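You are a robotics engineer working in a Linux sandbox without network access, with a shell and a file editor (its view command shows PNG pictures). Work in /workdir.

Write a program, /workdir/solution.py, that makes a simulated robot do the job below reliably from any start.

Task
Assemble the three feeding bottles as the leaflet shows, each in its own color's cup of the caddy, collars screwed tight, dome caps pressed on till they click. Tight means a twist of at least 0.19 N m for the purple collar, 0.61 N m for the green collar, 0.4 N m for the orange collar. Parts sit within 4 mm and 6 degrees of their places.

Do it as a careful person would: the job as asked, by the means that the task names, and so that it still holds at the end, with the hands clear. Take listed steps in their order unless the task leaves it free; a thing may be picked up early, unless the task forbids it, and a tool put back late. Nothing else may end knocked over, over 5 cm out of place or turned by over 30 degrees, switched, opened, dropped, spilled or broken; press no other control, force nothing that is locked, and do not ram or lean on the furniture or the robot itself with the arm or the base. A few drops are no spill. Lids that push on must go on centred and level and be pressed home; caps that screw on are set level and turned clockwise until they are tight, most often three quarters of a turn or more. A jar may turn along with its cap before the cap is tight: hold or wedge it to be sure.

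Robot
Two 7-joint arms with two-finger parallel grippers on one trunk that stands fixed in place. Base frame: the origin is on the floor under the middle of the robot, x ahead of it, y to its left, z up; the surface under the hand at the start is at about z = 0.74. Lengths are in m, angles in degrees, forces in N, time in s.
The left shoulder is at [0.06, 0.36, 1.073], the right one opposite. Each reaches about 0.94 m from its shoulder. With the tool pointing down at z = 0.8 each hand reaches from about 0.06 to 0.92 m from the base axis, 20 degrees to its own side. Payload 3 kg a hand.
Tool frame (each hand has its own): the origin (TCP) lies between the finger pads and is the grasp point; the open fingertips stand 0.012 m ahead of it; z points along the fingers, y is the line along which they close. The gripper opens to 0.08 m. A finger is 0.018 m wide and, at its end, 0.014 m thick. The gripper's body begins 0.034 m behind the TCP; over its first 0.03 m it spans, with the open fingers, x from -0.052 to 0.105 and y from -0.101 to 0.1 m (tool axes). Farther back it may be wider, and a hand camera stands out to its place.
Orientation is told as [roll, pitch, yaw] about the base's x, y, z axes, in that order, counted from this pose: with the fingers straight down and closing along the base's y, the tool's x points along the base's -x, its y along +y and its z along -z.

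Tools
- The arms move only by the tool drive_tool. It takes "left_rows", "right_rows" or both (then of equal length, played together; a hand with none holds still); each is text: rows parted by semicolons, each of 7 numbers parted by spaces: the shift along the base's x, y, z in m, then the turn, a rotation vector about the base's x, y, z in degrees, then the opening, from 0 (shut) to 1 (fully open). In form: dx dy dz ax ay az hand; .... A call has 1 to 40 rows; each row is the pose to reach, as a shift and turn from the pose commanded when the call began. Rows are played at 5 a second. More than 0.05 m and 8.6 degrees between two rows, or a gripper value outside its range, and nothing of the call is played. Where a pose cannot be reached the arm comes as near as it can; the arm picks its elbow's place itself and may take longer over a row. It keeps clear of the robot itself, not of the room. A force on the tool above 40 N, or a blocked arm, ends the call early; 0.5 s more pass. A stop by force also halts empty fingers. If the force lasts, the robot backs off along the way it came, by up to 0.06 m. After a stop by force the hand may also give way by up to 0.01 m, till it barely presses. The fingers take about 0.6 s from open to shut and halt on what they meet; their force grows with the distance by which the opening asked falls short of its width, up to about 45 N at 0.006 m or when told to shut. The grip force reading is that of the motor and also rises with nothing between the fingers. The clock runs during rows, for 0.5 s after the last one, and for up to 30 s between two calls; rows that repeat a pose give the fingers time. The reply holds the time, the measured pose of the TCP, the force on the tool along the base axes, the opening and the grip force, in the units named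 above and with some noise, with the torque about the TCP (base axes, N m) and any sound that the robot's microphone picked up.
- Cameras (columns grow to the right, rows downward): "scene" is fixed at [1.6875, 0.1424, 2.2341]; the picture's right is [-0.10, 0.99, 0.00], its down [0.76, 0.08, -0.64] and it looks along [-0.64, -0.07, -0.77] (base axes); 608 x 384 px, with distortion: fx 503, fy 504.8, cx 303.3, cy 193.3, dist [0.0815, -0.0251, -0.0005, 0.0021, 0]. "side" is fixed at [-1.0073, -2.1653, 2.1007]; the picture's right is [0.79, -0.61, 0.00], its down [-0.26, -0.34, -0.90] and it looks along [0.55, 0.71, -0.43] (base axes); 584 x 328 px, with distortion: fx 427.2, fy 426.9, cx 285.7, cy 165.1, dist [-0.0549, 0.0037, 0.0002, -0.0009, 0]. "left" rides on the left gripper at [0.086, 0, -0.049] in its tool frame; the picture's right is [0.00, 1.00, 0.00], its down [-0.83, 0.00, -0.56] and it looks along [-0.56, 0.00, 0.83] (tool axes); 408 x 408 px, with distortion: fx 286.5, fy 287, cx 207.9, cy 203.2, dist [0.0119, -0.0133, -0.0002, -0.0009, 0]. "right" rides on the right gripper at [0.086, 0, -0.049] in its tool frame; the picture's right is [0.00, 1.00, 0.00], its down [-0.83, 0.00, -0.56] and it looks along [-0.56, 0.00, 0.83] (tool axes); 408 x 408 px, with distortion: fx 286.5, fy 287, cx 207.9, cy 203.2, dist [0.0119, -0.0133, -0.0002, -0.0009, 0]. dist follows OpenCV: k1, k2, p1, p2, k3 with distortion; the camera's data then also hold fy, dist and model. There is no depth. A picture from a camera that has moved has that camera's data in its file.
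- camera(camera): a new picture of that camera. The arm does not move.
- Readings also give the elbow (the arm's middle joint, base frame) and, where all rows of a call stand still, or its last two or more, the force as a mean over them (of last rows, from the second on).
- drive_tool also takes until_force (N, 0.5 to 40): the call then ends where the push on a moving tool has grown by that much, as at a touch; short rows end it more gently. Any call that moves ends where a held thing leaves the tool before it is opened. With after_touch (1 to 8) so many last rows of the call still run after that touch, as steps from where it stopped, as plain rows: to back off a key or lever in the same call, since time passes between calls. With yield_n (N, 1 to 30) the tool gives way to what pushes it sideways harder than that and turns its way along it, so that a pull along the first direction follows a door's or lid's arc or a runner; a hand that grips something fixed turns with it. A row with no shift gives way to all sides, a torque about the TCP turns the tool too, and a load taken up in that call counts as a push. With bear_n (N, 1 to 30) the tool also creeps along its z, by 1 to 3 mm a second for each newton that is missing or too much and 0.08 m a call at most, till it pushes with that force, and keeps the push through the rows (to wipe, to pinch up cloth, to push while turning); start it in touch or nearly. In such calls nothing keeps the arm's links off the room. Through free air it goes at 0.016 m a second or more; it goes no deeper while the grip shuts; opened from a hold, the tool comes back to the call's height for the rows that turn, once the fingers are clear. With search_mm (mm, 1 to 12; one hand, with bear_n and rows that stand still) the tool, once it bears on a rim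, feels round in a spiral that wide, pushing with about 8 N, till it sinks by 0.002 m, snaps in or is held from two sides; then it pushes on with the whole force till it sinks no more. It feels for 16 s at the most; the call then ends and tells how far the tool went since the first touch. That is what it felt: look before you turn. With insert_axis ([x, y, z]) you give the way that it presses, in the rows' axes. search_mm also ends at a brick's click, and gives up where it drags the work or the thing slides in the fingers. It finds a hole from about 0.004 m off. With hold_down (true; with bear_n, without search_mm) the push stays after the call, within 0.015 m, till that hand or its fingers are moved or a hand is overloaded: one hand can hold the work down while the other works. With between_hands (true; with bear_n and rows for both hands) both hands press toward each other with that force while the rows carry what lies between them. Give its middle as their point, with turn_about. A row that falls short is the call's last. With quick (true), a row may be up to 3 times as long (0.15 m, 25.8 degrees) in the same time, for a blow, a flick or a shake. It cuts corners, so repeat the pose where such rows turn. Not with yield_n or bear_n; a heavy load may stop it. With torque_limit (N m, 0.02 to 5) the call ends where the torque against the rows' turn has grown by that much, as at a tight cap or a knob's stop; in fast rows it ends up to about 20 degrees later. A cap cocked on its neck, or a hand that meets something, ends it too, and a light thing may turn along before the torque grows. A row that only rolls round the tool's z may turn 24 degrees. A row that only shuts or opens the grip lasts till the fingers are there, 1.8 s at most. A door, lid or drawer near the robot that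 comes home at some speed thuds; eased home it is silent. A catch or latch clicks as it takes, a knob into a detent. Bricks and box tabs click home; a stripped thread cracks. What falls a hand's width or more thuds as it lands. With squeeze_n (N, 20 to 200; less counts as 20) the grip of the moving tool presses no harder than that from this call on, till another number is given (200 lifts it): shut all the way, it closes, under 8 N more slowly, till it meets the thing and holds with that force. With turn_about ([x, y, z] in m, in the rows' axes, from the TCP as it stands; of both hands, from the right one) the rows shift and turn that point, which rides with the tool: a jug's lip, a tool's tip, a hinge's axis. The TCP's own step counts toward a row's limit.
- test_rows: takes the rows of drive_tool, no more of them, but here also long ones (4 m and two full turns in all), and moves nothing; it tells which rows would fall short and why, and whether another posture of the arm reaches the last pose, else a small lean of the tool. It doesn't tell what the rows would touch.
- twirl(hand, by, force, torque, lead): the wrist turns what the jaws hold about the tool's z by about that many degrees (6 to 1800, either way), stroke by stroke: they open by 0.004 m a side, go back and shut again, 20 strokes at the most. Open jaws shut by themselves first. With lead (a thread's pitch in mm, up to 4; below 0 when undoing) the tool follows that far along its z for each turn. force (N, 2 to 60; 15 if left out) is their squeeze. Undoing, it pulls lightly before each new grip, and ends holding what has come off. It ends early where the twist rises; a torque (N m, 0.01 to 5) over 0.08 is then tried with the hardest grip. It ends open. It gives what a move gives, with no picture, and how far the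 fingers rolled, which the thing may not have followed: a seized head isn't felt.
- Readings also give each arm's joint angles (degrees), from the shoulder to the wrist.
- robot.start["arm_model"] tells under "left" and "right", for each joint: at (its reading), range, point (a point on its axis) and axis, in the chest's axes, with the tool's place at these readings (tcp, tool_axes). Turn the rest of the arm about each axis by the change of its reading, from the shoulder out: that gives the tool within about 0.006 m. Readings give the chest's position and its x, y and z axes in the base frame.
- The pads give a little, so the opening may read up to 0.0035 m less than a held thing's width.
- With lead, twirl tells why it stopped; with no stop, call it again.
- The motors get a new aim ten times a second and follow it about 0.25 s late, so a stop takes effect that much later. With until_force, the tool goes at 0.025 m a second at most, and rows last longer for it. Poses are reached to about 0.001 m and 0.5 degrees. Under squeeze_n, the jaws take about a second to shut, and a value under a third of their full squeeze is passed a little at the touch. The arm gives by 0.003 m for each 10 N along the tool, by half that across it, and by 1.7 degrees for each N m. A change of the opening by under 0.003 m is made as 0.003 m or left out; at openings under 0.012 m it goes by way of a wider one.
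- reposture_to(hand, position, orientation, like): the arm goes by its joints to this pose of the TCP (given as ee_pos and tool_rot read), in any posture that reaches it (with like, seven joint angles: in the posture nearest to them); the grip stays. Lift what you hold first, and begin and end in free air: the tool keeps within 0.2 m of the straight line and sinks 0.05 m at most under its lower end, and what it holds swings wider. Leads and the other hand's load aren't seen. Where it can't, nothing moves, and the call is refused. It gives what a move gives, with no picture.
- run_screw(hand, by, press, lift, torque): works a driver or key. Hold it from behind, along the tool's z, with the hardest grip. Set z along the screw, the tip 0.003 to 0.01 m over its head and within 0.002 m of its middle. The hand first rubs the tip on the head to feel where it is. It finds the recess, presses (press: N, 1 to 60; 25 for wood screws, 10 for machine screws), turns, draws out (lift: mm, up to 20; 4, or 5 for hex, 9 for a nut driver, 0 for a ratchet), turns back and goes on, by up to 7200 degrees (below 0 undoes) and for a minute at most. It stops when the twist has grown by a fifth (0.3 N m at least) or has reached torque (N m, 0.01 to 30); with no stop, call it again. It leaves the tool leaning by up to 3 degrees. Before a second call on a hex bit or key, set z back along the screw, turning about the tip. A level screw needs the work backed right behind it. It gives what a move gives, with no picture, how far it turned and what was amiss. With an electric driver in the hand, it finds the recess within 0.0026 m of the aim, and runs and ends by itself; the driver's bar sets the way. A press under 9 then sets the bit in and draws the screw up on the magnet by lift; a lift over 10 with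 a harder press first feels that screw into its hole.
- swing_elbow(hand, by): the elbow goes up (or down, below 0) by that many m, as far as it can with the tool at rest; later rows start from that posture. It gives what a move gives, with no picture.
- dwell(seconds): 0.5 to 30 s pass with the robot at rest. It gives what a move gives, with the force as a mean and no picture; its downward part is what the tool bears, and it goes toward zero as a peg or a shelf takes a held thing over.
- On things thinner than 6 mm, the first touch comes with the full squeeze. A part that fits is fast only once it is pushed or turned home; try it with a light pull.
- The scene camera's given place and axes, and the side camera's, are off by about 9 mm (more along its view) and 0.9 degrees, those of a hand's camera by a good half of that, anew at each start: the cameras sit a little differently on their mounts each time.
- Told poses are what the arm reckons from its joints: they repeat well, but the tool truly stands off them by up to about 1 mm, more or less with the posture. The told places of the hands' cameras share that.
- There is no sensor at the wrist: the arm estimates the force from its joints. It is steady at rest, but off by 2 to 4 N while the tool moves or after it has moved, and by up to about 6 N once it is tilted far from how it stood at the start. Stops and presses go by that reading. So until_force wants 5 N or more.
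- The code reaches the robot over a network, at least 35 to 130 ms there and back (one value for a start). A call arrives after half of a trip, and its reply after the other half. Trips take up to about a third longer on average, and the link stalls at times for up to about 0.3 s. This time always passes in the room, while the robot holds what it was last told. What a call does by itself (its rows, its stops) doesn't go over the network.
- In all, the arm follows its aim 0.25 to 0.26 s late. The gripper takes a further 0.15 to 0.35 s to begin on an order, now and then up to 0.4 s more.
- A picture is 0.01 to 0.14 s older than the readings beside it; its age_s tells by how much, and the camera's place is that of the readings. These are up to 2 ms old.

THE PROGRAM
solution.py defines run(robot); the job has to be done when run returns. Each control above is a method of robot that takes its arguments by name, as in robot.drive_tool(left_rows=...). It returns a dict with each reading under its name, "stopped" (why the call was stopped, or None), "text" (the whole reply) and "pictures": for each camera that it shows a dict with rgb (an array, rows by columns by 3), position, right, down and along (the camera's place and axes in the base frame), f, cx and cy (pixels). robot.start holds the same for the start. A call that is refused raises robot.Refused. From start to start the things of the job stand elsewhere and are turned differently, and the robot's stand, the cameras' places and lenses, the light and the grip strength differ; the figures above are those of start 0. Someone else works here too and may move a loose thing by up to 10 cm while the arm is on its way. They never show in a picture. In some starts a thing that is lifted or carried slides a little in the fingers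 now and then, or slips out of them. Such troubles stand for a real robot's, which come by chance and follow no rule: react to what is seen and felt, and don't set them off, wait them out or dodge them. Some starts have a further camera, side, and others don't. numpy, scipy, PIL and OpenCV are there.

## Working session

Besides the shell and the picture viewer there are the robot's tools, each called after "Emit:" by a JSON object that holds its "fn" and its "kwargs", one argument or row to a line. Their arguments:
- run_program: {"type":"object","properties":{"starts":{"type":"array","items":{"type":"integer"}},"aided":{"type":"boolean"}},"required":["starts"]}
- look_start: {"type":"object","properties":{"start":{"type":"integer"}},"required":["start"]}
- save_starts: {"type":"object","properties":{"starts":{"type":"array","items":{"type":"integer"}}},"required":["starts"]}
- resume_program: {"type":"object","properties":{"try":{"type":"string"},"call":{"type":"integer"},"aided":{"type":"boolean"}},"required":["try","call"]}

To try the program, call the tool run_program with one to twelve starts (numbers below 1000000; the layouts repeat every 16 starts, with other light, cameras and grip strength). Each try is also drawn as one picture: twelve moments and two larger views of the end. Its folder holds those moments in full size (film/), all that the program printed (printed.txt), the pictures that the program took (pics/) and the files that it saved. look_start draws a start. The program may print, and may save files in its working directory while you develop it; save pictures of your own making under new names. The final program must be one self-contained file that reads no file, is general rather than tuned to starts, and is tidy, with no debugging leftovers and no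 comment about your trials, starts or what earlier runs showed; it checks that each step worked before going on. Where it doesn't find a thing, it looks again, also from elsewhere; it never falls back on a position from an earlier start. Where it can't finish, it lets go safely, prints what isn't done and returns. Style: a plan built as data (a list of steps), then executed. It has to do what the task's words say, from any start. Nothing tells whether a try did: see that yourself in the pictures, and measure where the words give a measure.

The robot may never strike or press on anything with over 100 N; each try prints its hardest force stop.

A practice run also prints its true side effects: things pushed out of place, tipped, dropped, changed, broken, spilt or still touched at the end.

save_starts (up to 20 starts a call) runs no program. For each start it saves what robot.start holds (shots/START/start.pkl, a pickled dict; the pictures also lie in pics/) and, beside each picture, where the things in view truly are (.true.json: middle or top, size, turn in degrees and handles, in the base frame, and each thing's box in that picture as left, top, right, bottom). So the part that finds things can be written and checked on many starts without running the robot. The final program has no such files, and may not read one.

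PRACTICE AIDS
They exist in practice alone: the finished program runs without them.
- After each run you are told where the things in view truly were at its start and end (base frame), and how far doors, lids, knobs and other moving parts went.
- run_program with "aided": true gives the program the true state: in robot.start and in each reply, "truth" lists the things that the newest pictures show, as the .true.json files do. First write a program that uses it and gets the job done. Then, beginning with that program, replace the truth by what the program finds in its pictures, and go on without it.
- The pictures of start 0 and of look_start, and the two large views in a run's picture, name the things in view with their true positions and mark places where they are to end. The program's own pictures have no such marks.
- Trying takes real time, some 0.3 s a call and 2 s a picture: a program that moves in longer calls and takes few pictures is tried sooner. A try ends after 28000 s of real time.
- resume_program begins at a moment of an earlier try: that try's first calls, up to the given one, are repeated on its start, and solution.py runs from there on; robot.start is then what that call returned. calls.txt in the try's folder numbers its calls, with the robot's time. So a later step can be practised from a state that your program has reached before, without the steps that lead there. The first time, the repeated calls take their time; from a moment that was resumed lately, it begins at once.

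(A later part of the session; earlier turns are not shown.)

```bash
cd /workdir; cat dev/src/00_head.py dev/src/10_motion.py dev/src/50_space.py
```

```text
"""Assemble three feeding bottles in their caddy.

The hand cameras find the parts by fitting their outlines to the pictures. The plan then
puts on bottles, nipples, collars and dome caps in the order of the leaflet. A collar is
run down in the cup, and tightened in the air while the other hand holds the bottle.

Lengths are in m, angles in degrees. A pose is (x, y, z, yaw, pitch) in the base frame;
at pitch 0 the fingers point down, and a negative pitch swings them toward the heading.
"""
import contextlib
import functools
import itertools
import math
from collections import Counter
from dataclasses import dataclass, field

import cv2
import numpy as np
from scipy.ndimage import map_coordinates
from scipy.optimize import least_squares
from scipy.spatial.transform import Rotation

TABLE = 0.74
UP = np.array([0.0, 0.0, 1.0])
COLOURS = ('purple', 'green', 'orange')


class Setback(Exception):
    """A step did not go as it should have."""


# ---------------------------------------------------------------------------- the arms

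DOWN = np.diag([-1.0, 1.0, -1.0])
JAW_SPAN = 0.08
WRIST_BACK, WRIST_ASIDE = 0.207, 0.088          # where the wrist is, from the TCP
WRIST_NEAREST, WRIST_REACH = 0.22, 0.712        # how far it may be from the shoulder
UPPER_ARM, FOREARM, FOREARM_KINK = 0.3266, 0.3928, 12.1
TWIST_RANGE = (-195.0, 105.0)


def tool_axes(yaw, pitch=0.0):
    return Rotation.from_euler('yz', [pitch, yaw], degrees=True).as_matrix() @ DOWN


def heading(angle):
    return np.array([math.cos(math.radians(angle)), math.sin(math.radians(angle)), 0.0])


def compass(count):
    return np.array([heading(360.0 * k / count) for k in range(count)])


def bearing(vector):
    return math.degrees(math.atan2(vector[1], vector[0]))


def nearest_turn(angle, to):
    return angle + 360.0 * round((to - angle) / 360.0)


def pose_at(xy, z, yaw, pitch=0.0):
    return np.array([xy[0], xy[1], z, yaw, pitch], float)


def raised(pose, by):
    return pose + np.array([0.0, 0.0, by, 0.0, 0.0])


def advanced(pose, by, way):
    return pose + np.array([*(by * heading(way)), 0.0, 0.0])


class Arm:
    """The readings of one arm, the pose it was last sent to, and what it can reach."""

    def __init__(self, side, start):
        self.side = side
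        self.sign = 1 if side == 'left' else -1
        self.shoulder = np.add(start['chest position'], start['arm_model'][side]['point'][0])
        self.load, self.origin = [], None     # what it holds, and where it took it
        self.mount = np.zeros(6)
        self.read(start, 0.0)
        self.read(start, self.azimuth(self.pos) + self.sign * self.joints[6])
        self.opening = min(1.0, self.width / JAW_SPAN)
        self.aim, self.aim_axes = self.pose.copy(), self.axes

    def read(self, reply, yaw_near):
        self.pos, angles, self.force, self.torque, self.joints, self.elbow = (
            np.array(reply[f'{self.side}_{key}'], float) for key in
            ('ee_pos', 'tool_rot', 'contact_force', 'ft_torque', 'joint angles', 'elbow'))
        self.width = float(reply[f'{self.side}_gripper_width'])
        self.axes = Rotation.from_euler('xyz', angles, degrees=True).as_matrix() @ DOWN
        yaw = nearest_turn(bearing(self.axes[:, 1]) - 90.0, yaw_near)
        pitch = math.degrees(math.atan2(-self.axes[:, 2] @ heading(yaw), -self.axes[2, 2]))
        self.pose = np.array([*self.pos, yaw, pitch])

    def rebase(self):
        """Count the next rows from where the tool is; true while it presses on nothing."""
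        self.aim = np.array([*self.pos, *self.aim[3:]])
        if Rotation.from_matrix(self.axes @ self.aim_axes.T).magnitude() > math.radians(0.7):
            self.aim, self.aim_axes = self.pose.copy(), self.axes

    def holds(self):
        return bool(self.load) and self.width > 0.008

    def azimuth(self, point):
        return bearing(point[:2] - self.shoulder[:2])

    def yaws(self, point):
        """The least and the greatest yaw that the wrist allows over a point."""
        return sorted(self.azimuth(point) + self.sign * twist for twist in TWIST_RANGE)

    def wrist(self, pose):
        along = tool_axes(*pose[3:])[:, 2]
        flange = pose[:3] - WRIST_BACK * along
        aside = self.shoulder - flange
        aside -= (aside @ along) * along
        return flange + WRIST_ASIDE * aside / np.linalg.norm(aside)

    def slack(self, pose):
        """How much farther the arm could stretch."""
        return WRIST_REACH - np.linalg.norm(self.wrist(pose) - self.shoulder)

    def underside(self, pose):
        """The way that the forearm's underside faces, with the elbow up."""
        way = self.wrist(pose) - self.shoulder
        length = np.linalg.norm(way)
        corner = (length ** 2 + FOREARM ** 2 - UPPER_ARM ** 2) / (2 * length * FOREARM)
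        dip = math.acos(min(corner, 1.0)) - math.asin(way[2] / length) + math.radians(FOREARM_KINK)
        return -math.sin(dip) * heading(bearing(way)) - math.cos(dip) * UP

    def reaches(self, pose):
        """Within the arm's length, the elbow's bend, and the wrist's turn and backward bend."""
        axes, wrist = tool_axes(*pose[3:]), self.wrist(pose)
        twist = nearest_turn(bearing((wrist - pose[:3]) @ axes), pose[3] - self.azimuth(pose))
        nearest = WRIST_NEAREST + 0.0015 * abs(pose[4])
        return (self.slack(pose) > -0.002 and -205.0 < self.sign * twist < 118.0
                and np.linalg.norm((wrist - self.shoulder)[:2]) > nearest
                and axes[:, 2] @ self.underside(pose) > -0.35)

    def drawn_in(self, pose):
        """The pose, drawn level toward the shoulder as far as the arm's length demands."""
        pose = pose.copy()
        while self.slack(pose) < 0.0:
            pose[:3] -= 0.002 * heading(self.azimuth(pose))
        return pose

    def line(self, goal, step, turn):
        """Poses from the last aim to the goal, at most step and turn apart."""
        way = goal - self.aim
        count = max(1, math.ceil(np.linalg.norm(way[:3]) / step),
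                    math.ceil(np.linalg.norm(way[3:]) / turn))
        return [self.aim + way * (k + 1) / count for k in range(count)]

    def rows(self, poses):
        rows = []
        for pose in poses:
            turn = Rotation.from_matrix(tool_axes(*pose[3:]) @ self.aim_axes.T)
            numbers = (*(pose[:3] - self.aim[:3]), *turn.as_rotvec(degrees=True), self.opening)
            rows.append(' '.join(f'{number:.5f}' for number in numbers))
        return ';'.join(rows)


class Mover:
    """Turns poses into calls of drive_tool and keeps both arms' readings up to date."""

    def __init__(self, robot):
        self.robot = robot
        self.arms = [Arm(side, robot.start) for side in ('left', 'right')]
        self.clicks = 0

    def other(self, arm):
        return self.arms[1 - self.arms.index(arm)]

    def play(self, paths, **options):
        """Play each arm's poses together. Tells why they ended early, or None."""
        length = max(len(path) for path in paths.values())
        paths = {arm: path + path[-1:] * (length - len(path)) for arm, path in paths.items()}
        first = 0
        while first < length:
            last = first + 1
            while last < min(length, first + 40) and all(
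                    abs(path[last][3] - arm.aim[3]) < 170.0 for arm, path in paths.items()):
                last += 1
            rows = {f'{arm.side}_rows': arm.rows(path[first:last]) for arm, path in paths.items()}
            reply = self.robot.drive_tool(**rows, **options)
            self.clicks += sum(line.startswith('heard') and ('snap' in line or 'click' in line)
                               for line in reply['text'].splitlines())
            stop = reply['stopped'] or ('out of reach' if 'out of reach' in reply['text'] else None)
            for arm in self.arms:
                goal = paths[arm][last - 1] if arm in paths else arm.aim
                arm.read(reply, (arm.aim[3] + goal[3]) / 2)
                if arm in paths and stop:
                    arm.rebase()
                elif arm in paths:
                    arm.aim, arm.aim_axes = goal, tool_axes(*goal[3:])
            if not stop and any(arm.load and not arm.holds() for arm in paths):
                stop = 'the hand has lost its load'
            if stop:
                return stop
            first = last
        return None

    def push(self, arm, goal, step=0.004, turn=8.0, hold=0, **options):
        """Go on from the last aim, which lies beyond the tool while it presses."""
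        return self.play({arm: arm.line(goal, step, turn) + [goal] * hold}, **options)

    def move_all(self, goals, step=0.045, turn=8.0, hold=0):
        """Move through free air."""
        for arm in goals:
            arm.rebase()
        stop = self.play({arm: arm.line(goal, step, turn) + [goal] * hold
                          for arm, goal in goals.items()})
        if stop:
            raise Setback(stop)

    def move(self, arm, goal, **options):
        self.move_all({arm: goal}, **options)

    def cross(self, arm, goal):
        """Move through free air high up, bending the way inward where it is out of reach."""
        arm.rebase()
        step = 0.03 if max(abs(goal[4]), abs(arm.aim[4])) > 5.0 else 0.042
        stop = self.play({arm: [arm.drawn_in(pose) for pose in arm.line(goal, step, 7.0)] + [goal]})
        if stop:
            raise Setback(stop)

    def settle(self, arm, goal):
        """Move through free air, and take out what error is left."""
        for _ in range(3):
            self.move(arm, goal, step=0.02, hold=3)
            if np.linalg.norm(arm.pos - goal[:3]) < 0.0005:
                break

    def spin(self, arm, yaw, hold=1):
        """Turn the upright tool about its own axis, which may go faster than other turns."""
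        stop = self.push(arm, pose_at(arm.aim, arm.aim[2], yaw), turn=20.0, hold=hold)
        if stop:
            raise Setback(stop)

    def raise_elbow(self, arm):
        """Bring an elbow that has drifted aside back up, with the tool at rest."""
        aside = (arm.elbow - arm.shoulder) @ heading(arm.azimuth(arm.wrist(arm.pose)) + 90.0)
        if abs(aside) > 0.06:
            arm.read(self.robot.swing_elbow(hand=arm.side, by=0.3), arm.pose[3])
            arm.rebase()

    def reposture(self, arm, pose, joints):
        """Go by the joints to an upright pose in the given posture, unless the arm is there."""
        if np.max(np.abs(arm.joints - joints)) > 45.0 or np.linalg.norm(arm.pos - pose[:3]) > 0.01:
            reply = self.robot.reposture_to(hand=arm.side, position=pose[:3].tolist(),
                                            orientation=[0.0, 0.0, float(pose[3])],
                                            like=joints.tolist())
            arm.read(reply, pose[3])
            arm.rebase()

    def jaws(self, arm, width, **options):
        """Drive the fingers to a width; once more if a jolt has halted them."""
        arm.opening = min(1.0, width / JAW_SPAN)
        if self.play({arm: [arm.aim] * 4}, **options):
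            self.play({arm: [arm.aim] * 4}, **options)

    def release(self, arm, width):
        """Open a little first, since fingers that spring wide open jolt what they held."""
        self.jaws(arm, arm.width + 0.004)
        self.jaws(arm, width)


# --------------------------------------------------------------------- room to move in

CAMERA = np.array([0.086, 0.0, -0.049])
CELL = 0.01
PLATE = np.array([0.13, 0.043])
LEAFLET_SLOPE, LEAFLET_HEIGHT = 2.0, 0.28
SKEWS = (0, -15, 15, -30, 30)
TURNING_PITCHES = (-30.0, -25.0, -15.0, 0.0, 15.0, 30.0, 40.0, 45.0, 50.0, 55.0)


def slab(xs, ys, zs):
    """Points all over a level rectangle at the first z, and round its edge at the others."""
    x, y = np.meshgrid(*(np.linspace(*ends, math.ceil(np.ptp(ends) / 0.012) + 1)
                         for ends in (xs, ys)))
    edge = np.isin(x, xs) | np.isin(y, ys)
    return np.vstack([np.stack([x, y, np.full_like(x, z)], axis=-1)[edge | (z == zs[0])]
                      for z in zs])


PALM = np.vstack([slab((-0.032, 0.032), (-0.102, 0.102), (-0.034, -0.06, -0.09)),
                  slab((-0.053, -0.032), (-0.022, 0.022), (-0.034, -0.06, -0.09)),
                  slab((0.032, 0.106), (-0.024, 0.024), (-0.034, -0.055, -0.08))])
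FINGER = np.array([(x, y, z) for x in (-0.01, 0.0, 0.01)
                   for z, inner, outer in ((0.012, 0.0, 0.015), (0.003, 0.0, 0.015),
                                           (-0.006, 0.0, 0.016), (-0.02, 0.008, 0.024),
                                           (-0.034, 0.012, 0.029))
                   for y in (inner, (inner + outer) / 2, outer)])


def hand_points(width):
    finger = FINGER + [0.0, width / 2, 0.0]
    return np.vstack([finger, finger * [1, -1, 1], PALM])


def arm_balls(arm, pose, width):
    """Middles and radii of balls that cover the hand, the wrist and the forearm."""
    hand = hand_points(width)
    column = np.outer([0.13, 0.17, WRIST_BACK], [0.0, 0.0, -1.0])
    wrist = arm.wrist(pose)
    forearm = wrist + np.outer(np.arange(0.0, 0.3, 0.04), unit(arm.shoulder - wrist))
    middles = np.vstack([pose[:3] + np.vstack([hand, column]) @ tool_axes(*pose[3:]).T, forearm])
    return middles, np.where(np.arange(len(middles)) < len(hand), 0.0, 0.056)


def hand_depth(pitch):
    """How far the hand reaches below the TCP."""
    return -np.min(hand_points(0.0) @ tool_axes(0.0, pitch)[2])


def as_carried(load, pitch):
    """A held thing as it stands to the TCP at this pitch and no yaw."""
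    (thing, offset, axis), axes = load, tool_axes(0.0, pitch)
    return Thing(thing.kind, thing.colour, axes @ offset, axes @ axis)


def upright_pitch(load):
    pitch = math.degrees(math.atan2(load[2][0], -load[2][2]))
    return 0.0 if abs(pitch) < 2.0 else pitch


def best_release(load):
    """The lean left, the pitch and the TCP's height for putting a load down most upright."""
    options = []
    for pitch in (np.clip(upright_pitch(load), -65.0, 65.0), *np.arange(-65.0, 66.0, 2.5)):
        thing = as_carried(load, pitch)
        height = -thing.bounds[0]
        fall = max(0.0, hand_depth(pitch) + 0.002 - height) if abs(pitch) > 20.0 else 0.0
        if fall < 0.005:
            topples = thing.shape.sleeve and thing.lean > 6.0
            cost = 90.0 + abs(thing.lean - 90.0) if topples else thing.lean
            options.append((cost + 700.0 * fall, pitch, height + fall))
    return min(options)


@functools.lru_cache(maxsize=None)
def turning_grips(kind, lean, z):
    """Costs and poses for taking a part that leans toward x from its base over the origin.

    The cheapest come first: those after which it can be put down most nearly upright.
    """
    thing, options = Thing(kind, None, z * UP, tool_axes(0.0, lean) @ -UP), []
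    shape, inverted = thing.shape, lean > 160.0
    if inverted:
        grips = [(0.012, skew) for skew in range(0, 180, 15)]
    elif shape.sleeve:
        grips = [*itertools.product((shape.grip, 0.012), (0, -15, 15)),
                 *itertools.product((0.07, 0.05, 0.03), SKEWS)]
    else:
        grips = [*((shape.grip, skew) for skew in SKEWS), (shape.middle, 90)]
    for (height, skew), side, pitch in itertools.product(grips, (0, 180), TURNING_PITCHES):
        point = thing.at(height) - 0.004 * heading(side + skew) * inverted
        lift = max(0.0, TABLE + hand_depth(pitch) + 0.003 - point[2])
        pose = pose_at(point, point[2] + lift, side + skew, pitch)
        axes = tool_axes(*pose[3:])
        if lift <= 0.007 and np.min(thing.distance(pose[:3] + PALM @ axes.T)) >= 0.003:
            left, last, _ = best_release((thing, (thing.base - pose[:3]) @ axes, thing.axis @ axes))
            cost = left + 500.0 * lift + (pitch ** 2 + last ** 2) / 500.0
            options.append((cost + abs(skew) / 2 * (not inverted), pose))
    return sorted(options, key=lambda option: option[0])


def plate_distance(cups, points):
    along = unit(cups[2].base - cups[0].base)
    local = np.abs((points - cups[1].base) @ np.array([along, np.cross(UP, along)]).T) - PLATE
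    gaps = np.concatenate([local, points[..., 2:] - cups[1].base[2]], axis=-1)
    return np.linalg.norm(np.maximum(gaps, 0.0), axis=-1) + np.minimum(gaps.max(axis=-1), 0.0)


class Ground:
    """Where the table is, and where the leaflet's stand begins, as the views show it."""

    def __init__(self, views, cups, things):
        self.xs, self.ys = (np.arange(low, high, CELL) for low, high in AREA.T)
        self.cells = np.stack(np.meshgrid(self.xs, self.ys, [TABLE], indexing='ij'), -1)[:, :, 0]
        self.top = plate_distance(cups, self.cells) < 0.012
        for view in views:
            pixels = view.project(self.cells)
            self.top |= view.shows(pixels) & (sample(view.table, pixels) > 0.5)
        for thing in things:
            self.top |= thing.distance(self.cells) < 0.012
        self.top = cv2.morphologyEx(self.top.astype(np.uint8), cv2.MORPH_CLOSE, np.ones((5, 5))) > 0
        padded = np.pad(self.top, ((0, 14), (0, 0)))
        covered = sum(padded[k:k + len(self.xs)] for k in range(14)) == 0
        covered[self.xs < 0.6], covered[-1] = False, True
        foot = self.xs[covered.argmax(axis=0)] - CELL / 2
        self.foot = np.min([np.roll(foot, k) for k in (-1, 0, 1)], axis=0)

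    def distance(self, points):
        """How far each point is from the table and the leaflet."""
        height = points[..., 2] - TABLE
        ahead = np.interp(points[..., 1], self.ys, self.foot) - points[..., 0]
        leaflet = np.maximum(0.9 * (ahead + height / LEAFLET_SLOPE), height - LEAFLET_HEIGHT)
        return np.minimum(leaflet, height + 0.008)

    def holds(self, points):
        """Whether there is table under each point."""
        return sample(self.top.T.astype(float), (points[..., :2] - AREA[0]) / CELL) > 0.9

    def around(self, point):
        """Whether there is table beside the point, on each of eight sides."""
        return self.holds(point + 0.03 * compass(8))

    def open_to(self, eye, point):
        """Whether the table lies all round the point, with the leaflet not before it."""
        ray = np.linspace(point + 0.02 * UP, eye, 40)
        return self.around(point).all() and np.min(self.distance(ray)) > 0.02

    def inland(self):
        """Points of the table away from its edges and the leaflet, and how far from them."""
        depth = CELL * cv2.distanceTransform(np.pad(self.top, 1).astype(np.uint8), cv2.DIST_L2, 3)
        depth = depth[1:-1:2, 1:-1:2]
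        return self.cells[::2, ::2][depth > 0.065], depth[depth > 0.065]
```

```bash
cd /workdir; sed -n 1,520p dev/src/60_job.py
```

```text
# ----------------------------------------------------------------------------- the job

TIGHT = {'purple': 0.19, 'green': 0.61, 'orange': 0.40}
TIGHT_MARGIN = 0.35
THREAD_PITCH = 0.0035
THREAD_RISE = 0.006           # how much higher a collar lies before it is screwed down
COLLAR_GRIP_Z = TABLE + 0.1255
GENTLE, FIRM = 20, 200
SPARE_REACH = 0.004
NUDGES = ((0.0018, 0), (0.0018, 60), (0.0018, -60), (0.0034, 0), (0.0018, 120), (0.0018, -120),
          (0.0018, 180))
SURVEY = ((0.40, 0.33, 1.14, 0.0), (0.62, 0.30, 1.12, -90.0), (0.62, 0.18, 1.12, 80.0))
SECOND_SURVEY = ((0.42, 0.26, 1.12, 75.0), (0.58, 0.22, 1.10, 0.0), (0.76, 0.36, 1.08, -130.0),
                 (0.42, 0.40, 1.12, -90.0))
CLOSE_LOOK_Z = TABLE + 0.15
ASIDE = 0.05                  # how far the hand stands back for a slanting view
PARK = (0.35, 0.50, 1.10, 0.0)
PARK_JOINTS = np.array([-26.0, -43.0, 0.0, 153.0, 0.0, 70.0, -26.0])
STATION = (0.52, 0.05, 1.10, 0.0)


def mirrored(arm, place):
    """A place given for the left arm, as a pose of this arm."""
    x, y, z, yaw = place
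    return pose_at((x, arm.sign * y), z, arm.sign * yaw)


class Job:
    """What is known of the things on the table, and the steps that assemble them."""

    def __init__(self, robot):
        self.robot = robot
        self.mover = Mover(robot)
        self.arms = self.mover.arms
        self.cups, self.loose, self.ground, self.views = None, [], None, []
        self.done = set()         # the steps that hold, as (action, arguments...)
        self.failed = []          # grasps that came to nothing
        self.surprises = []       # points where a view has differed from what was known
        self.strangers = []       # what may stand there, until everything is looked for anew
        self.last_seen = {}       # where a part of each colour was last lost
        self.empty = {colour: [] for colour in COLOURS}     # where one was looked for in vain
        self.stacks = {colour: {} for colour in COLOURS}
        self.missing = [seated(kind, colour, UP).sort for kind in PARTS for colour in COLOURS]

    # ---- what is where

    def cup(self, colour):
        return self.cups[COLOURS.index(colour)]

    def on_caddy(self):
        return self.cups + [thing for stack in self.stacks.values() for thing in stack.values()]

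    def things(self, but=()):
        known = self.on_caddy() + self.loose + self.strangers
        return [thing for thing in known if thing not in but]

    def lose(self, thing):
        self.loose.remove(thing)
        self.missing.append(thing.sort)
        self.last_seen[thing.colour] = [on_table(thing.middle, 0.03)]

    def stack(self, thing, colour):
        """Count a loose thing as put on."""
        self.loose.remove(thing)
        if thing.kind == 'assembly':
            for kind in PARTS[:3]:
                self.stacks[colour][kind] = seated(kind, colour, thing.base)
        else:
            self.stacks[colour][thing.kind] = thing

    def unstack(self, colour):
        """Count the top part as loose again; a collar that is screwed down takes all with it."""
        stack = self.stacks[colour]
        if ('run_down', colour) in self.done:
            thing = Thing('assembly', colour, stack['bottle'].base, stack['bottle'].axis)
            self.done.discard(('tighten', colour))
            stack.clear()
        else:
            _, thing = stack.popitem()
            self.done.discard(('seat', thing.kind, colour))
        self.loose.append(thing)
        return thing

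    def gap(self, points, but=(), things=None):
        """How far each point is from everything but the named things."""
        middle, span = points.mean(axis=0), np.linalg.norm(np.ptp(points, axis=0))
        near = [thing for thing in (self.things(but) if things is None else things)
                if np.linalg.norm(thing.middle - middle) < span + 0.1]
        return np.min([self.ground.distance(points), plate_distance(self.cups, points) + 0.002,
                       *(thing.distance(points) for thing in near)], axis=0)

    def clearance(self, arm, pose, width, but=(), things=None):
        middles, radii = arm_balls(arm, pose, width)
        return float(np.min(self.gap(middles, but, things) - radii))

    def allowed(self, arm, pose):
        """Within the arm's reach, and well away from the other arm at rest."""
        other = self.mover.other(arm)
        return (arm.reaches(pose) and not near_any(pose, [mirrored(other, PARK)], 0.30)
                and not near_any(arm.wrist(pose), [other.shoulder], 0.27))

    # ---- looking

    def look(self, arm):
        self.carry(arm)
        return View(self.robot.camera(camera=arm.side)['pictures'][arm.side], arm)

    def differences(self, view):
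        """Points where the view lacks a known part, or shows one that is not known."""
        things = self.things()
        for thing in self.loose:
            _, pixels, normals = view.edges(thing, things)
            end_on = thing.shape.sleeve and abs(unit(view.eye - thing.middle) @ thing.axis) > 0.9
            if (not end_on and len(pixels) > 0.5 * max(len(thing.outline(view.eye)[0]), 50)
                    and np.mean(sample(view.tint[thing.colour], pixels - 4.0 * normals)) < 0.1):
                yield thing.middle
        blinding = [thing.colour for thing in self.held(view.arm) if thing.fallen]
        for colour in COLOURS:
            for pixel in spots(view, colour, things) if colour not in blinding else ():
                if self.ground.open_to(view.eye, view.on_level(pixel, TABLE)):
                    yield view.on_level(pixel, TABLE + 0.03)

    def expect_no_change(self, view):
        """Stop if the table near the hand is not as it is known."""
        points = [point for point in self.differences(view)
                  if near_any(point, view.tool[:1], 0.22)
                  and not near_any(point, self.surprises, 0.03)]
        self.surprises += points
        self.strangers += [Thing('bottle', 'green', on_table(point)) for point in points]
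        if points:
            raise Setback('something on the table has been moved')

    def look_round(self, places):
        """Views of the whole table from both hands, which end parked."""
        views = []
        for arm in self.arms:
            self.rise(arm, 1.08)
        for place in places:
            self.mover.move_all({arm: mirrored(arm, place) for arm in self.arms}, hold=1)
            views += [self.look(arm) for arm in self.arms]
        self.mover.move_all({arm: mirrored(arm, PARK) for arm in self.arms})
        for arm in self.arms:
            self.park(arm)
        return views

    def look_about(self, arm, point, z, back=0.0):
        """Views of what is at a point from three sides, with the hand so far back if it can."""
        views = []
        for yaw in arm.azimuth(point) + arm.sign * np.array([-25.0, -130.0, 80.0]):
            pose = arm.drawn_in(pose_at(point - back * heading(yaw), z, yaw))
            if not self.allowed(arm, pose):
                pose = arm.drawn_in(pose_at(point, z, yaw))
            while self.ground.distance(pose[:3]) < 0.115:
                pose[0] -= 0.01
            if not views:
                self.travel(arm, pose)
            self.mover.spin(arm, yaw)
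            self.mover.move(arm, pose, hold=1)
            views.append(self.look(arm))
        return views

    def survey(self):
        """Find the caddy, the parts and the free table."""
        views = []
        for places in (SURVEY, SECOND_SURVEY):
            views += self.look_round(places)
            found = candidates(views, self.missing + [('cup', colour) for colour in COLOURS])
            cups = pick_cups(found)
            parts, missing = pick_parts(found, self.missing, cups or [])
            if cups and not missing:
                break
        if not cups:
            raise Setback('the caddy is not to be seen')
        calibrate(self.arms, views, cups + parts)
        line_up(cups)
        self.cups, self.loose, self.missing, self.views = cups, parts, missing, views
        self.ground = Ground(views, cups, parts)

    def align_cameras(self):
        """Calibrate both cameras with views from as low as the hands may go."""
        views = list(self.views)
        for arm in self.arms:
            def cost(thing):
                pose = pose_at(thing.base, CLOSE_LOOK_Z, 0.0)
                return (abs(arm.slack(pose) - 0.15) - 0.3 * (thing.kind == 'bottle')
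                        + (arm.slack(pose) < 0.03 or not self.allowed(arm, pose))
                        + (self.ground.distance(pose[:3]) < 0.13))

            views += self.look_about(arm, min(self.things(), key=cost).base, CLOSE_LOOK_Z)
        calibrate(self.arms, views, self.things())
        line_up(self.cups)
        for view in views[len(self.views):]:
            self.expect_no_change(view)

    def take_stock(self):
        """Look for everything anew, and closely at each part that is not where it was."""
        views, self.strangers = [], []
        for places in (SURVEY, SECOND_SURVEY):
            views += self.look_round(places)
            caddy = self.find_caddy(views)
            for thing in list(self.loose):
                if not self.still_there(thing, views, GOOD_FIT + 0.1):
                    self.lose(thing)
            for colour, stack in self.stacks.items():
                while (caddy and 0 < len(stack) < len(PARTS)
                       and not self.still_there(stack[PARTS[len(stack) - 1]], views, FAIR_FIT)):
                    self.lose(self.unstack(colour))
            if not all(self.serving(cup.base) for cup in self.cups):
                self.done.discard(('bring_caddy',))
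            for colour in COLOURS:
                self.search(views, colour)
            if caddy and not self.missing:
                return
        if not caddy:
            raise Setback('the caddy is not to be seen')

    def still_there(self, thing, views, least):
        seen = confirm(thing.copy(), views, 0.01, self.things([thing]))
        return seen.score >= least and apart(seen, thing) < 0.006

    def lacks(self, colour):
        return sorted({kind for kind, tint in self.missing if tint == colour})

    def search(self, views, colour):
        """Examine the traces of a colour, and where it was lost, till no part of it is missing."""
        tried, misses = [], 0
        while self.lacks(colour) and misses < 3:
            points = list(itertools.islice(traces(views, colour, self.things(), self.ground), 8))
            points[1:1] = self.last_seen.get(colour, [])
            points = [point for point in points if not near_any(point, tried, 0.04)]
            if not points:
                return
            tried.append(min(points, key=lambda point: near_any(point, self.empty[colour], 0.04)))
            if not self.examine(tried[-1], colour):
                self.empty[colour].append(tried[-1])
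                misses += 1

    def examine(self, point, colour):
        """Look closely near a point for a missing part of this colour. True if one is there."""
        z = max(self.cruise(self.arms[0]), point[2] + 0.135)

        def ease(arm):
            pose = pose_at(point, z, arm.azimuth(point))
            return arm.slack(pose) + self.allowed(arm, arm.drawn_in(pose))

        views = self.look_about(max(self.arms, key=ease), point, z, ASIDE)
        known = self.things()
        points = [trace for trace in traces(views, colour, known, self.ground)
                  if np.linalg.norm(trace - point) < 0.12][:2] + [point]
        found = [seated(kind, colour, cup.base) for cup in self.cups for kind in self.lacks(colour)
                 if layer(kind) == len(self.stacks[cup.colour])
                 and near_any(point, [cup.middle], 0.08)]
        points += [thing.middle for thing in found]
        for thing in found:
            fit([thing], views, sliding(0.005) + [Freedom(UP, 0.008)], known)
            thing.score *= 1.15
        for starts in (points[:1], points[1:]):
            if starts and not any(thing.score > 0.7 for thing in found):
                found += [how_it_lies(kind, colour, starts, views, known)
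                          for kind in self.lacks(colour)]
        best = max(found, key=lambda thing: thing.score)
        if best.score < GOOD_FIT or self.ground.around(best.middle).sum() < 3:
            return False
        self.missing.remove(best.sort)
        self.loose.append(best)
        return True

    def find_again(self, thing):
        """See how a thing has come to lie."""
        self.lose(thing)
        if not self.examine(thing.middle, thing.colour) or self.loose[-1].sort != thing.sort:
            raise Setback(f'the {thing} has rolled away')
        thing.take_place_of(self.loose.pop())
        self.loose.append(thing)

    def caddy_freedoms(self, span, turn, colour='green'):
        return sliding(span) + [Freedom(UP, turn, self.cup(colour).base)]

    def fit_caddy(self, views, span, turn, colour='green', others=()):
        """Copies of what stands on the caddy, moved as one to where the views show them."""
        copies = [thing.copy() for thing in self.on_caddy()]
        shown = [thing for thing in copies if thing.kind in ('cup', 'bottle')]
        fit(shown, views, self.caddy_freedoms(span, turn, colour), [*copies, *others],
            riders=copies)
        return copies

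    def find_caddy(self, views):
        """The cups, after looking for the caddy near where it was; None if it isn't seen."""
        best = self.fit_caddy(views, 0.006, 3.0, others=self.loose)
        if best[0].score < GOOD_FIT:
            homes = [thing.copy() for thing in self.on_caddy()]
            for view, cup in itertools.product(views, homes[:3]):
                level = TABLE + (0.045 if self.stacks[cup.colour] else 0.025)
                for pixel in spots(view, cup.colour):
                    way = (view.on_level(pixel, level) - cup.base) * [1, 1, 0]
                    if np.linalg.norm(way) < 0.15:
                        for thing, home in zip(self.on_caddy(), homes):
                            thing.base = home.base + way
                        trial = self.fit_caddy(views, 0.025, 25.0, cup.colour)
                        best = max(best, trial, key=lambda copies: copies[0].score)
            if best[0].score < GOOD_FIT:
                best = homes
                best[0].score = 0.0
        for thing, copy in zip(self.on_caddy(), best):
            thing.take_place_of(copy)
        return self.cups if best[0].score >= GOOD_FIT else None

    def sight(self, view, thing, span, rise=0.0):
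        """Update a thing's place from a view; False if it isn't there."""
        seen, freedoms = thing.copy(), sliding(span) + [Freedom(UP, rise)] * (rise > 0.0)
        if fit([seen], [view], freedoms, self.things([thing])) < FAIR_FIT:
            return False
        thing.take_place_of(seen)
        return True

    # ---- moving

    def carry(self, arm):
        """Bring the place of what the arm holds up to date."""
        for thing, base, axis in arm.load:
            thing.base, thing.axis = arm.pos + arm.axes @ base, arm.axes @ axis
            thing.pinch = arm.axes[:, 1] if len(arm.load) == 1 else None

    def hold(self, arm, things):
        if not arm.load:
            arm.origin = arm.pose
        arm.load = [(thing, (thing.base - arm.pos) @ arm.axes, thing.axis @ arm.axes)
                    for thing in things]

    def held(self, arm):
        self.carry(arm)
        return [thing for thing, _, _ in arm.load]

    def cruise(self, arm, pitch=0.0):
        """The lowest height at which hand and load pass over everything, on to this pitch."""
        tops = [thing.bounds[1] for thing in self.things(self.held(arm))]
        turns = np.linspace(arm.pose[4], pitch, 5)
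        hang = max(0.02, *(hand_depth(turn) for turn in turns),
                   *(-as_carried(load, turn).bounds[0] for load in arm.load for turn in turns))
        return max(tops + [TABLE + 0.106]) + hang + 0.022

    def rise(self, arm, z):
        """Go straight up, and toward the shoulder only where the arm's length demands it."""
        goal = pose_at(arm.pos, z, *arm.pose[3:])
        if goal[2] > arm.pos[2] + 0.002:
            upright = arm.pose.copy()
            while upright[2] < z and arm.slack(raised(upright, 0.005)) > -0.003:
                upright[2] += 0.005
            if arm.pos[2] + 0.004 < upright[2] < z:
                self.mover.move(arm, upright)
            self.mover.move(arm, arm.drawn_in(goal) if upright[2] < z else goal)

    def park(self, arm):
        """Bring the arm to its rest; by its joints if the straight way fails it high up."""
        rest = mirrored(arm, PARK)
        if np.linalg.norm(arm.pos - rest[:3]) > 0.01:
            try:
                self.rise(arm, self.cruise(arm) + 0.03)
                self.mover.raise_elbow(arm)
                self.cross(arm, rest)
            except Setback:
                if arm.pos[2] < self.cruise(arm) - 0.03:
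                    raise
        self.mover.reposture(arm, rest, PARK_JOINTS * [arm.sign, 1, 1, 1, 1, 1, arm.sign])

    def cross(self, arm, goal):
        """Go straight to a goal high up, or round the leaflet if that is in the way."""
        arm.rebase()
        if any(self.clearance(arm, pose, JAW_SPAN, things=[]) < 0.0
               for pose in arm.line(goal, 0.02, 10.0)):
            corner = max(arm.aim, goal, key=lambda pose: pose[0]).copy()
            feet = np.interp(np.linspace(arm.aim[1], goal[1], 30), self.ground.ys, self.ground.foot)
            corner[0] = min(corner[0], feet.min() - 0.04)
            self.mover.cross(arm, corner)
        self.mover.cross(arm, goal)

    def travel(self, arm, goal):
        """Park the other arm, then go up, across and down to the goal."""
        self.park(self.mover.other(arm))
        height = self.cruise(arm, goal[4])
        self.rise(arm, height)
        self.mover.raise_elbow(arm)
        above = arm.drawn_in(pose_at(goal, max(height, goal[2]), *goal[3:]))
        self.cross(arm, above)
        if np.linalg.norm((above - goal)[:3]) > 0.001:
            self.mover.move(arm, goal, hold=1)

    def lower(self, arm, goal, force=6.0):
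        """Go down to the goal, or till the hand feels something. True if it did."""
        arm.rebase()
        stop = self.mover.push(arm, goal, until_force=force)
        if stop and 'force on the tool' not in stop:
            raise Setback(stop)
        return bool(stop)

    def come_over(self, arm, pose):
        self.travel(arm, arm.drawn_in(pose_at(pose, self.cruise(arm, pose[4]), *pose[3:])))

    def descend(self, arm, goal):
        """Go down between the things, so gently that the hand stops at what it meets."""
        if self.lower(arm, goal, force=10.0):
            raise Setback('the hand has met something')

    # ---- choosing how to take hold

    def grip_pose(self, thing, yaw, pitch):
        pose = pose_at(thing.at(thing.shape.grip), thing.at(thing.shape.grip)[2], yaw, pitch)
        return raised(pose, 0.005 * abs(math.sin(math.radians(pitch))))

    def width(self, thing, pose):
        """The width of the thing between the fingers at this pose."""
        if abs(thing.axis @ tool_axes(*pose[3:])[:, 1]) > 0.8:
            return thing.shape.height
        return thing.shape.width_at(thing.split(pose[:3])[1])

    def opening(self, thing, pose):
        least = 2 * thing.shape.radius + 0.010 if thing.fallen else 0.0
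        return float(np.clip(self.width(thing, pose) + 0.016, least, JAW_SPAN))

    def failures(self, pose):
        """How often a grasp much like this one has come to nothing."""
        alike = [0.02, 0.02, 0.02, 25.0, 6.0]
        return sum(np.all(np.abs(pose - other) < alike) for other in self.failed)

    def good_yaws(self, arm, pose_for, width, target, but, things=None):
        """Costs and poses for the yaws that will do, first the roomy, clear-sighted and near."""
        options = []
        for yaw in arm.azimuth(target.base) + arm.sign * np.arange(-220.0, 151.0, 10.0):
            pose = pose_for(yaw)
            if not self.allowed(arm, pose):
                continue
            room = self.clearance(arm, pose, width, but, things)
            if room < 0.003:
                continue
            eye = pose[:3] + 0.04 * UP + tool_axes(*pose[3:]) @ CAMERA
            line = eye + np.outer(np.linspace(0.0, 0.75, 10), target.middle - eye)
            view = np.min(self.gap(line, but, things))
            cost = (3.0 * max(0.0, 1 - room / 0.015) + max(0.0, 1 - view / 0.025)
                    + abs(yaw - arm.azimuth(pose)) / 200.0 + 2.0 * self.failures(pose))
            options.append((cost, pose))
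        return sorted(options, key=lambda option: option[0])

    def grasp(self, arm, thing, pitches=(0.0,), things=None):
        """The cost and pose of this arm's best grasp of an upright thing, or None."""
        width = thing.shape.width_at(thing.shape.grip) + 0.016
        options = [(cost + abs(pitch) / 12.0, pose) for pitch in pitches
                   for cost, pose in self.good_yaws(
                       arm, lambda yaw: self.grip_pose(thing, yaw, pitch), width, thing,
                       [thing], things)]
        return min(options, key=lambda option: option[0], default=None)

    def any_grasp(self, thing, things=None):
        """The arm and the pose for taking a thing, with the tool leaning if need be, or None."""
        if thing.fallen:
            return self.turning_grasp(thing, things)
        for pitches in ((0.0,), (-12.0, 12.0, -22.0, 22.0), (-28.0, 30.0, 38.0, 46.0, 54.0)):
            options = [(option[0] - arm.slack(option[1]), arm, option[1]) for arm in self.arms
                       if (option := self.grasp(arm, thing, pitches, things))]
            if options:
                return min(options, key=lambda option: option[0])[1:]
        return None

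    def turning_grasp(self, thing, things, excess=math.inf):
        """The arm and the pose from which a fallen thing can be put down most upright, or None.

        Its cost may exceed that of the best grip on an empty table by the excess at most.
        """
        grips = turning_grips(thing.kind, round(thing.lean), round(thing.base[2], 3))
        way, best, bound = bearing(thing.axis), None, grips[0][0] + excess if grips else 0.0
        for (cost, grip), arm in itertools.product(grips, self.arms):
            if cost > bound:
                break
            point = thing.base + grip[0] * heading(way) + grip[1] * heading(way + 90.0)
            easy = np.mean(arm.yaws(point))
            pose = pose_at(point, grip[2], nearest_turn(way + grip[3], easy), grip[4])
            if self.allowed(arm, pose):
                room = self.clearance(arm, pose, self.opening(thing, pose), [thing], things)
                cost += (15.0 * max(0.0, 1 - room / 0.01) + 30.0 * self.failures(pose)
                         + abs(pose[3] - easy) / 20.0)
                if room > 0.002 and cost < bound:
                    best, bound = (arm, pose), cost
        return best

    def serving(self, point, spare=-math.inf):
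        """The arms that can work upright over a cup at this point, the nearer first."""
        poses = [pose_at(point, TABLE + z, 0.0) for z in (0.105, 0.16)]
        arms = [arm for arm in self.arms
                if all(self.allowed(arm, pose) and arm.slack(pose) >= spare for pose in poses)]
        return sorted(arms, key=lambda arm: -arm.slack(poses[0]))

    # ---- taking and putting down

    def take(self, arm, thing, pose, squeeze=GENTLE):
        """Go to a thing, look at it from high and from low, and shut the fingers on it."""
        if arm.load:
            raise Setback(f'the {arm.side} hand is not free')
        arm.opening = self.opening(thing, pose) / JAW_SPAN
        planned, plan, over = thing.base, pose, thing.bounds[1] + 0.03 - pose[2]
        self.failed.append(plan)
        self.come_over(arm, pose)
        for span in (0.012, 0.006):
            view = self.look(arm)
            seen = self.sight(view, thing, span)
            self.expect_no_change(view)
            if np.linalg.norm(thing.base - planned) > 0.008 or not (seen or span > 0.01):
                if thing in self.loose:
                    self.lose(thing)
                raise Setback(f'the {thing} is not where it was')
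            pose = plan + [*(thing.base - planned), 0.0, 0.0]
            if span > 0.01:
                self.descend(arm, raised(pose, over))
            self.mover.settle(arm, raised(pose, over))
        if self.lower(arm, pose) and arm.pos[2] > pose[2] + 0.003:
            raise Setback(f'the fingers met something on their way to the {thing}')
        self.shut(arm, thing, squeeze)
        skew = thing.axis @ arm.axes[:, 1]
        if thing.fallen and abs(skew) < 0.8:
            height = thing.split(arm.pos)[1]
            point, thing.axis = thing.at(height), unit(thing.axis - skew * arm.axes[:, 1])
```

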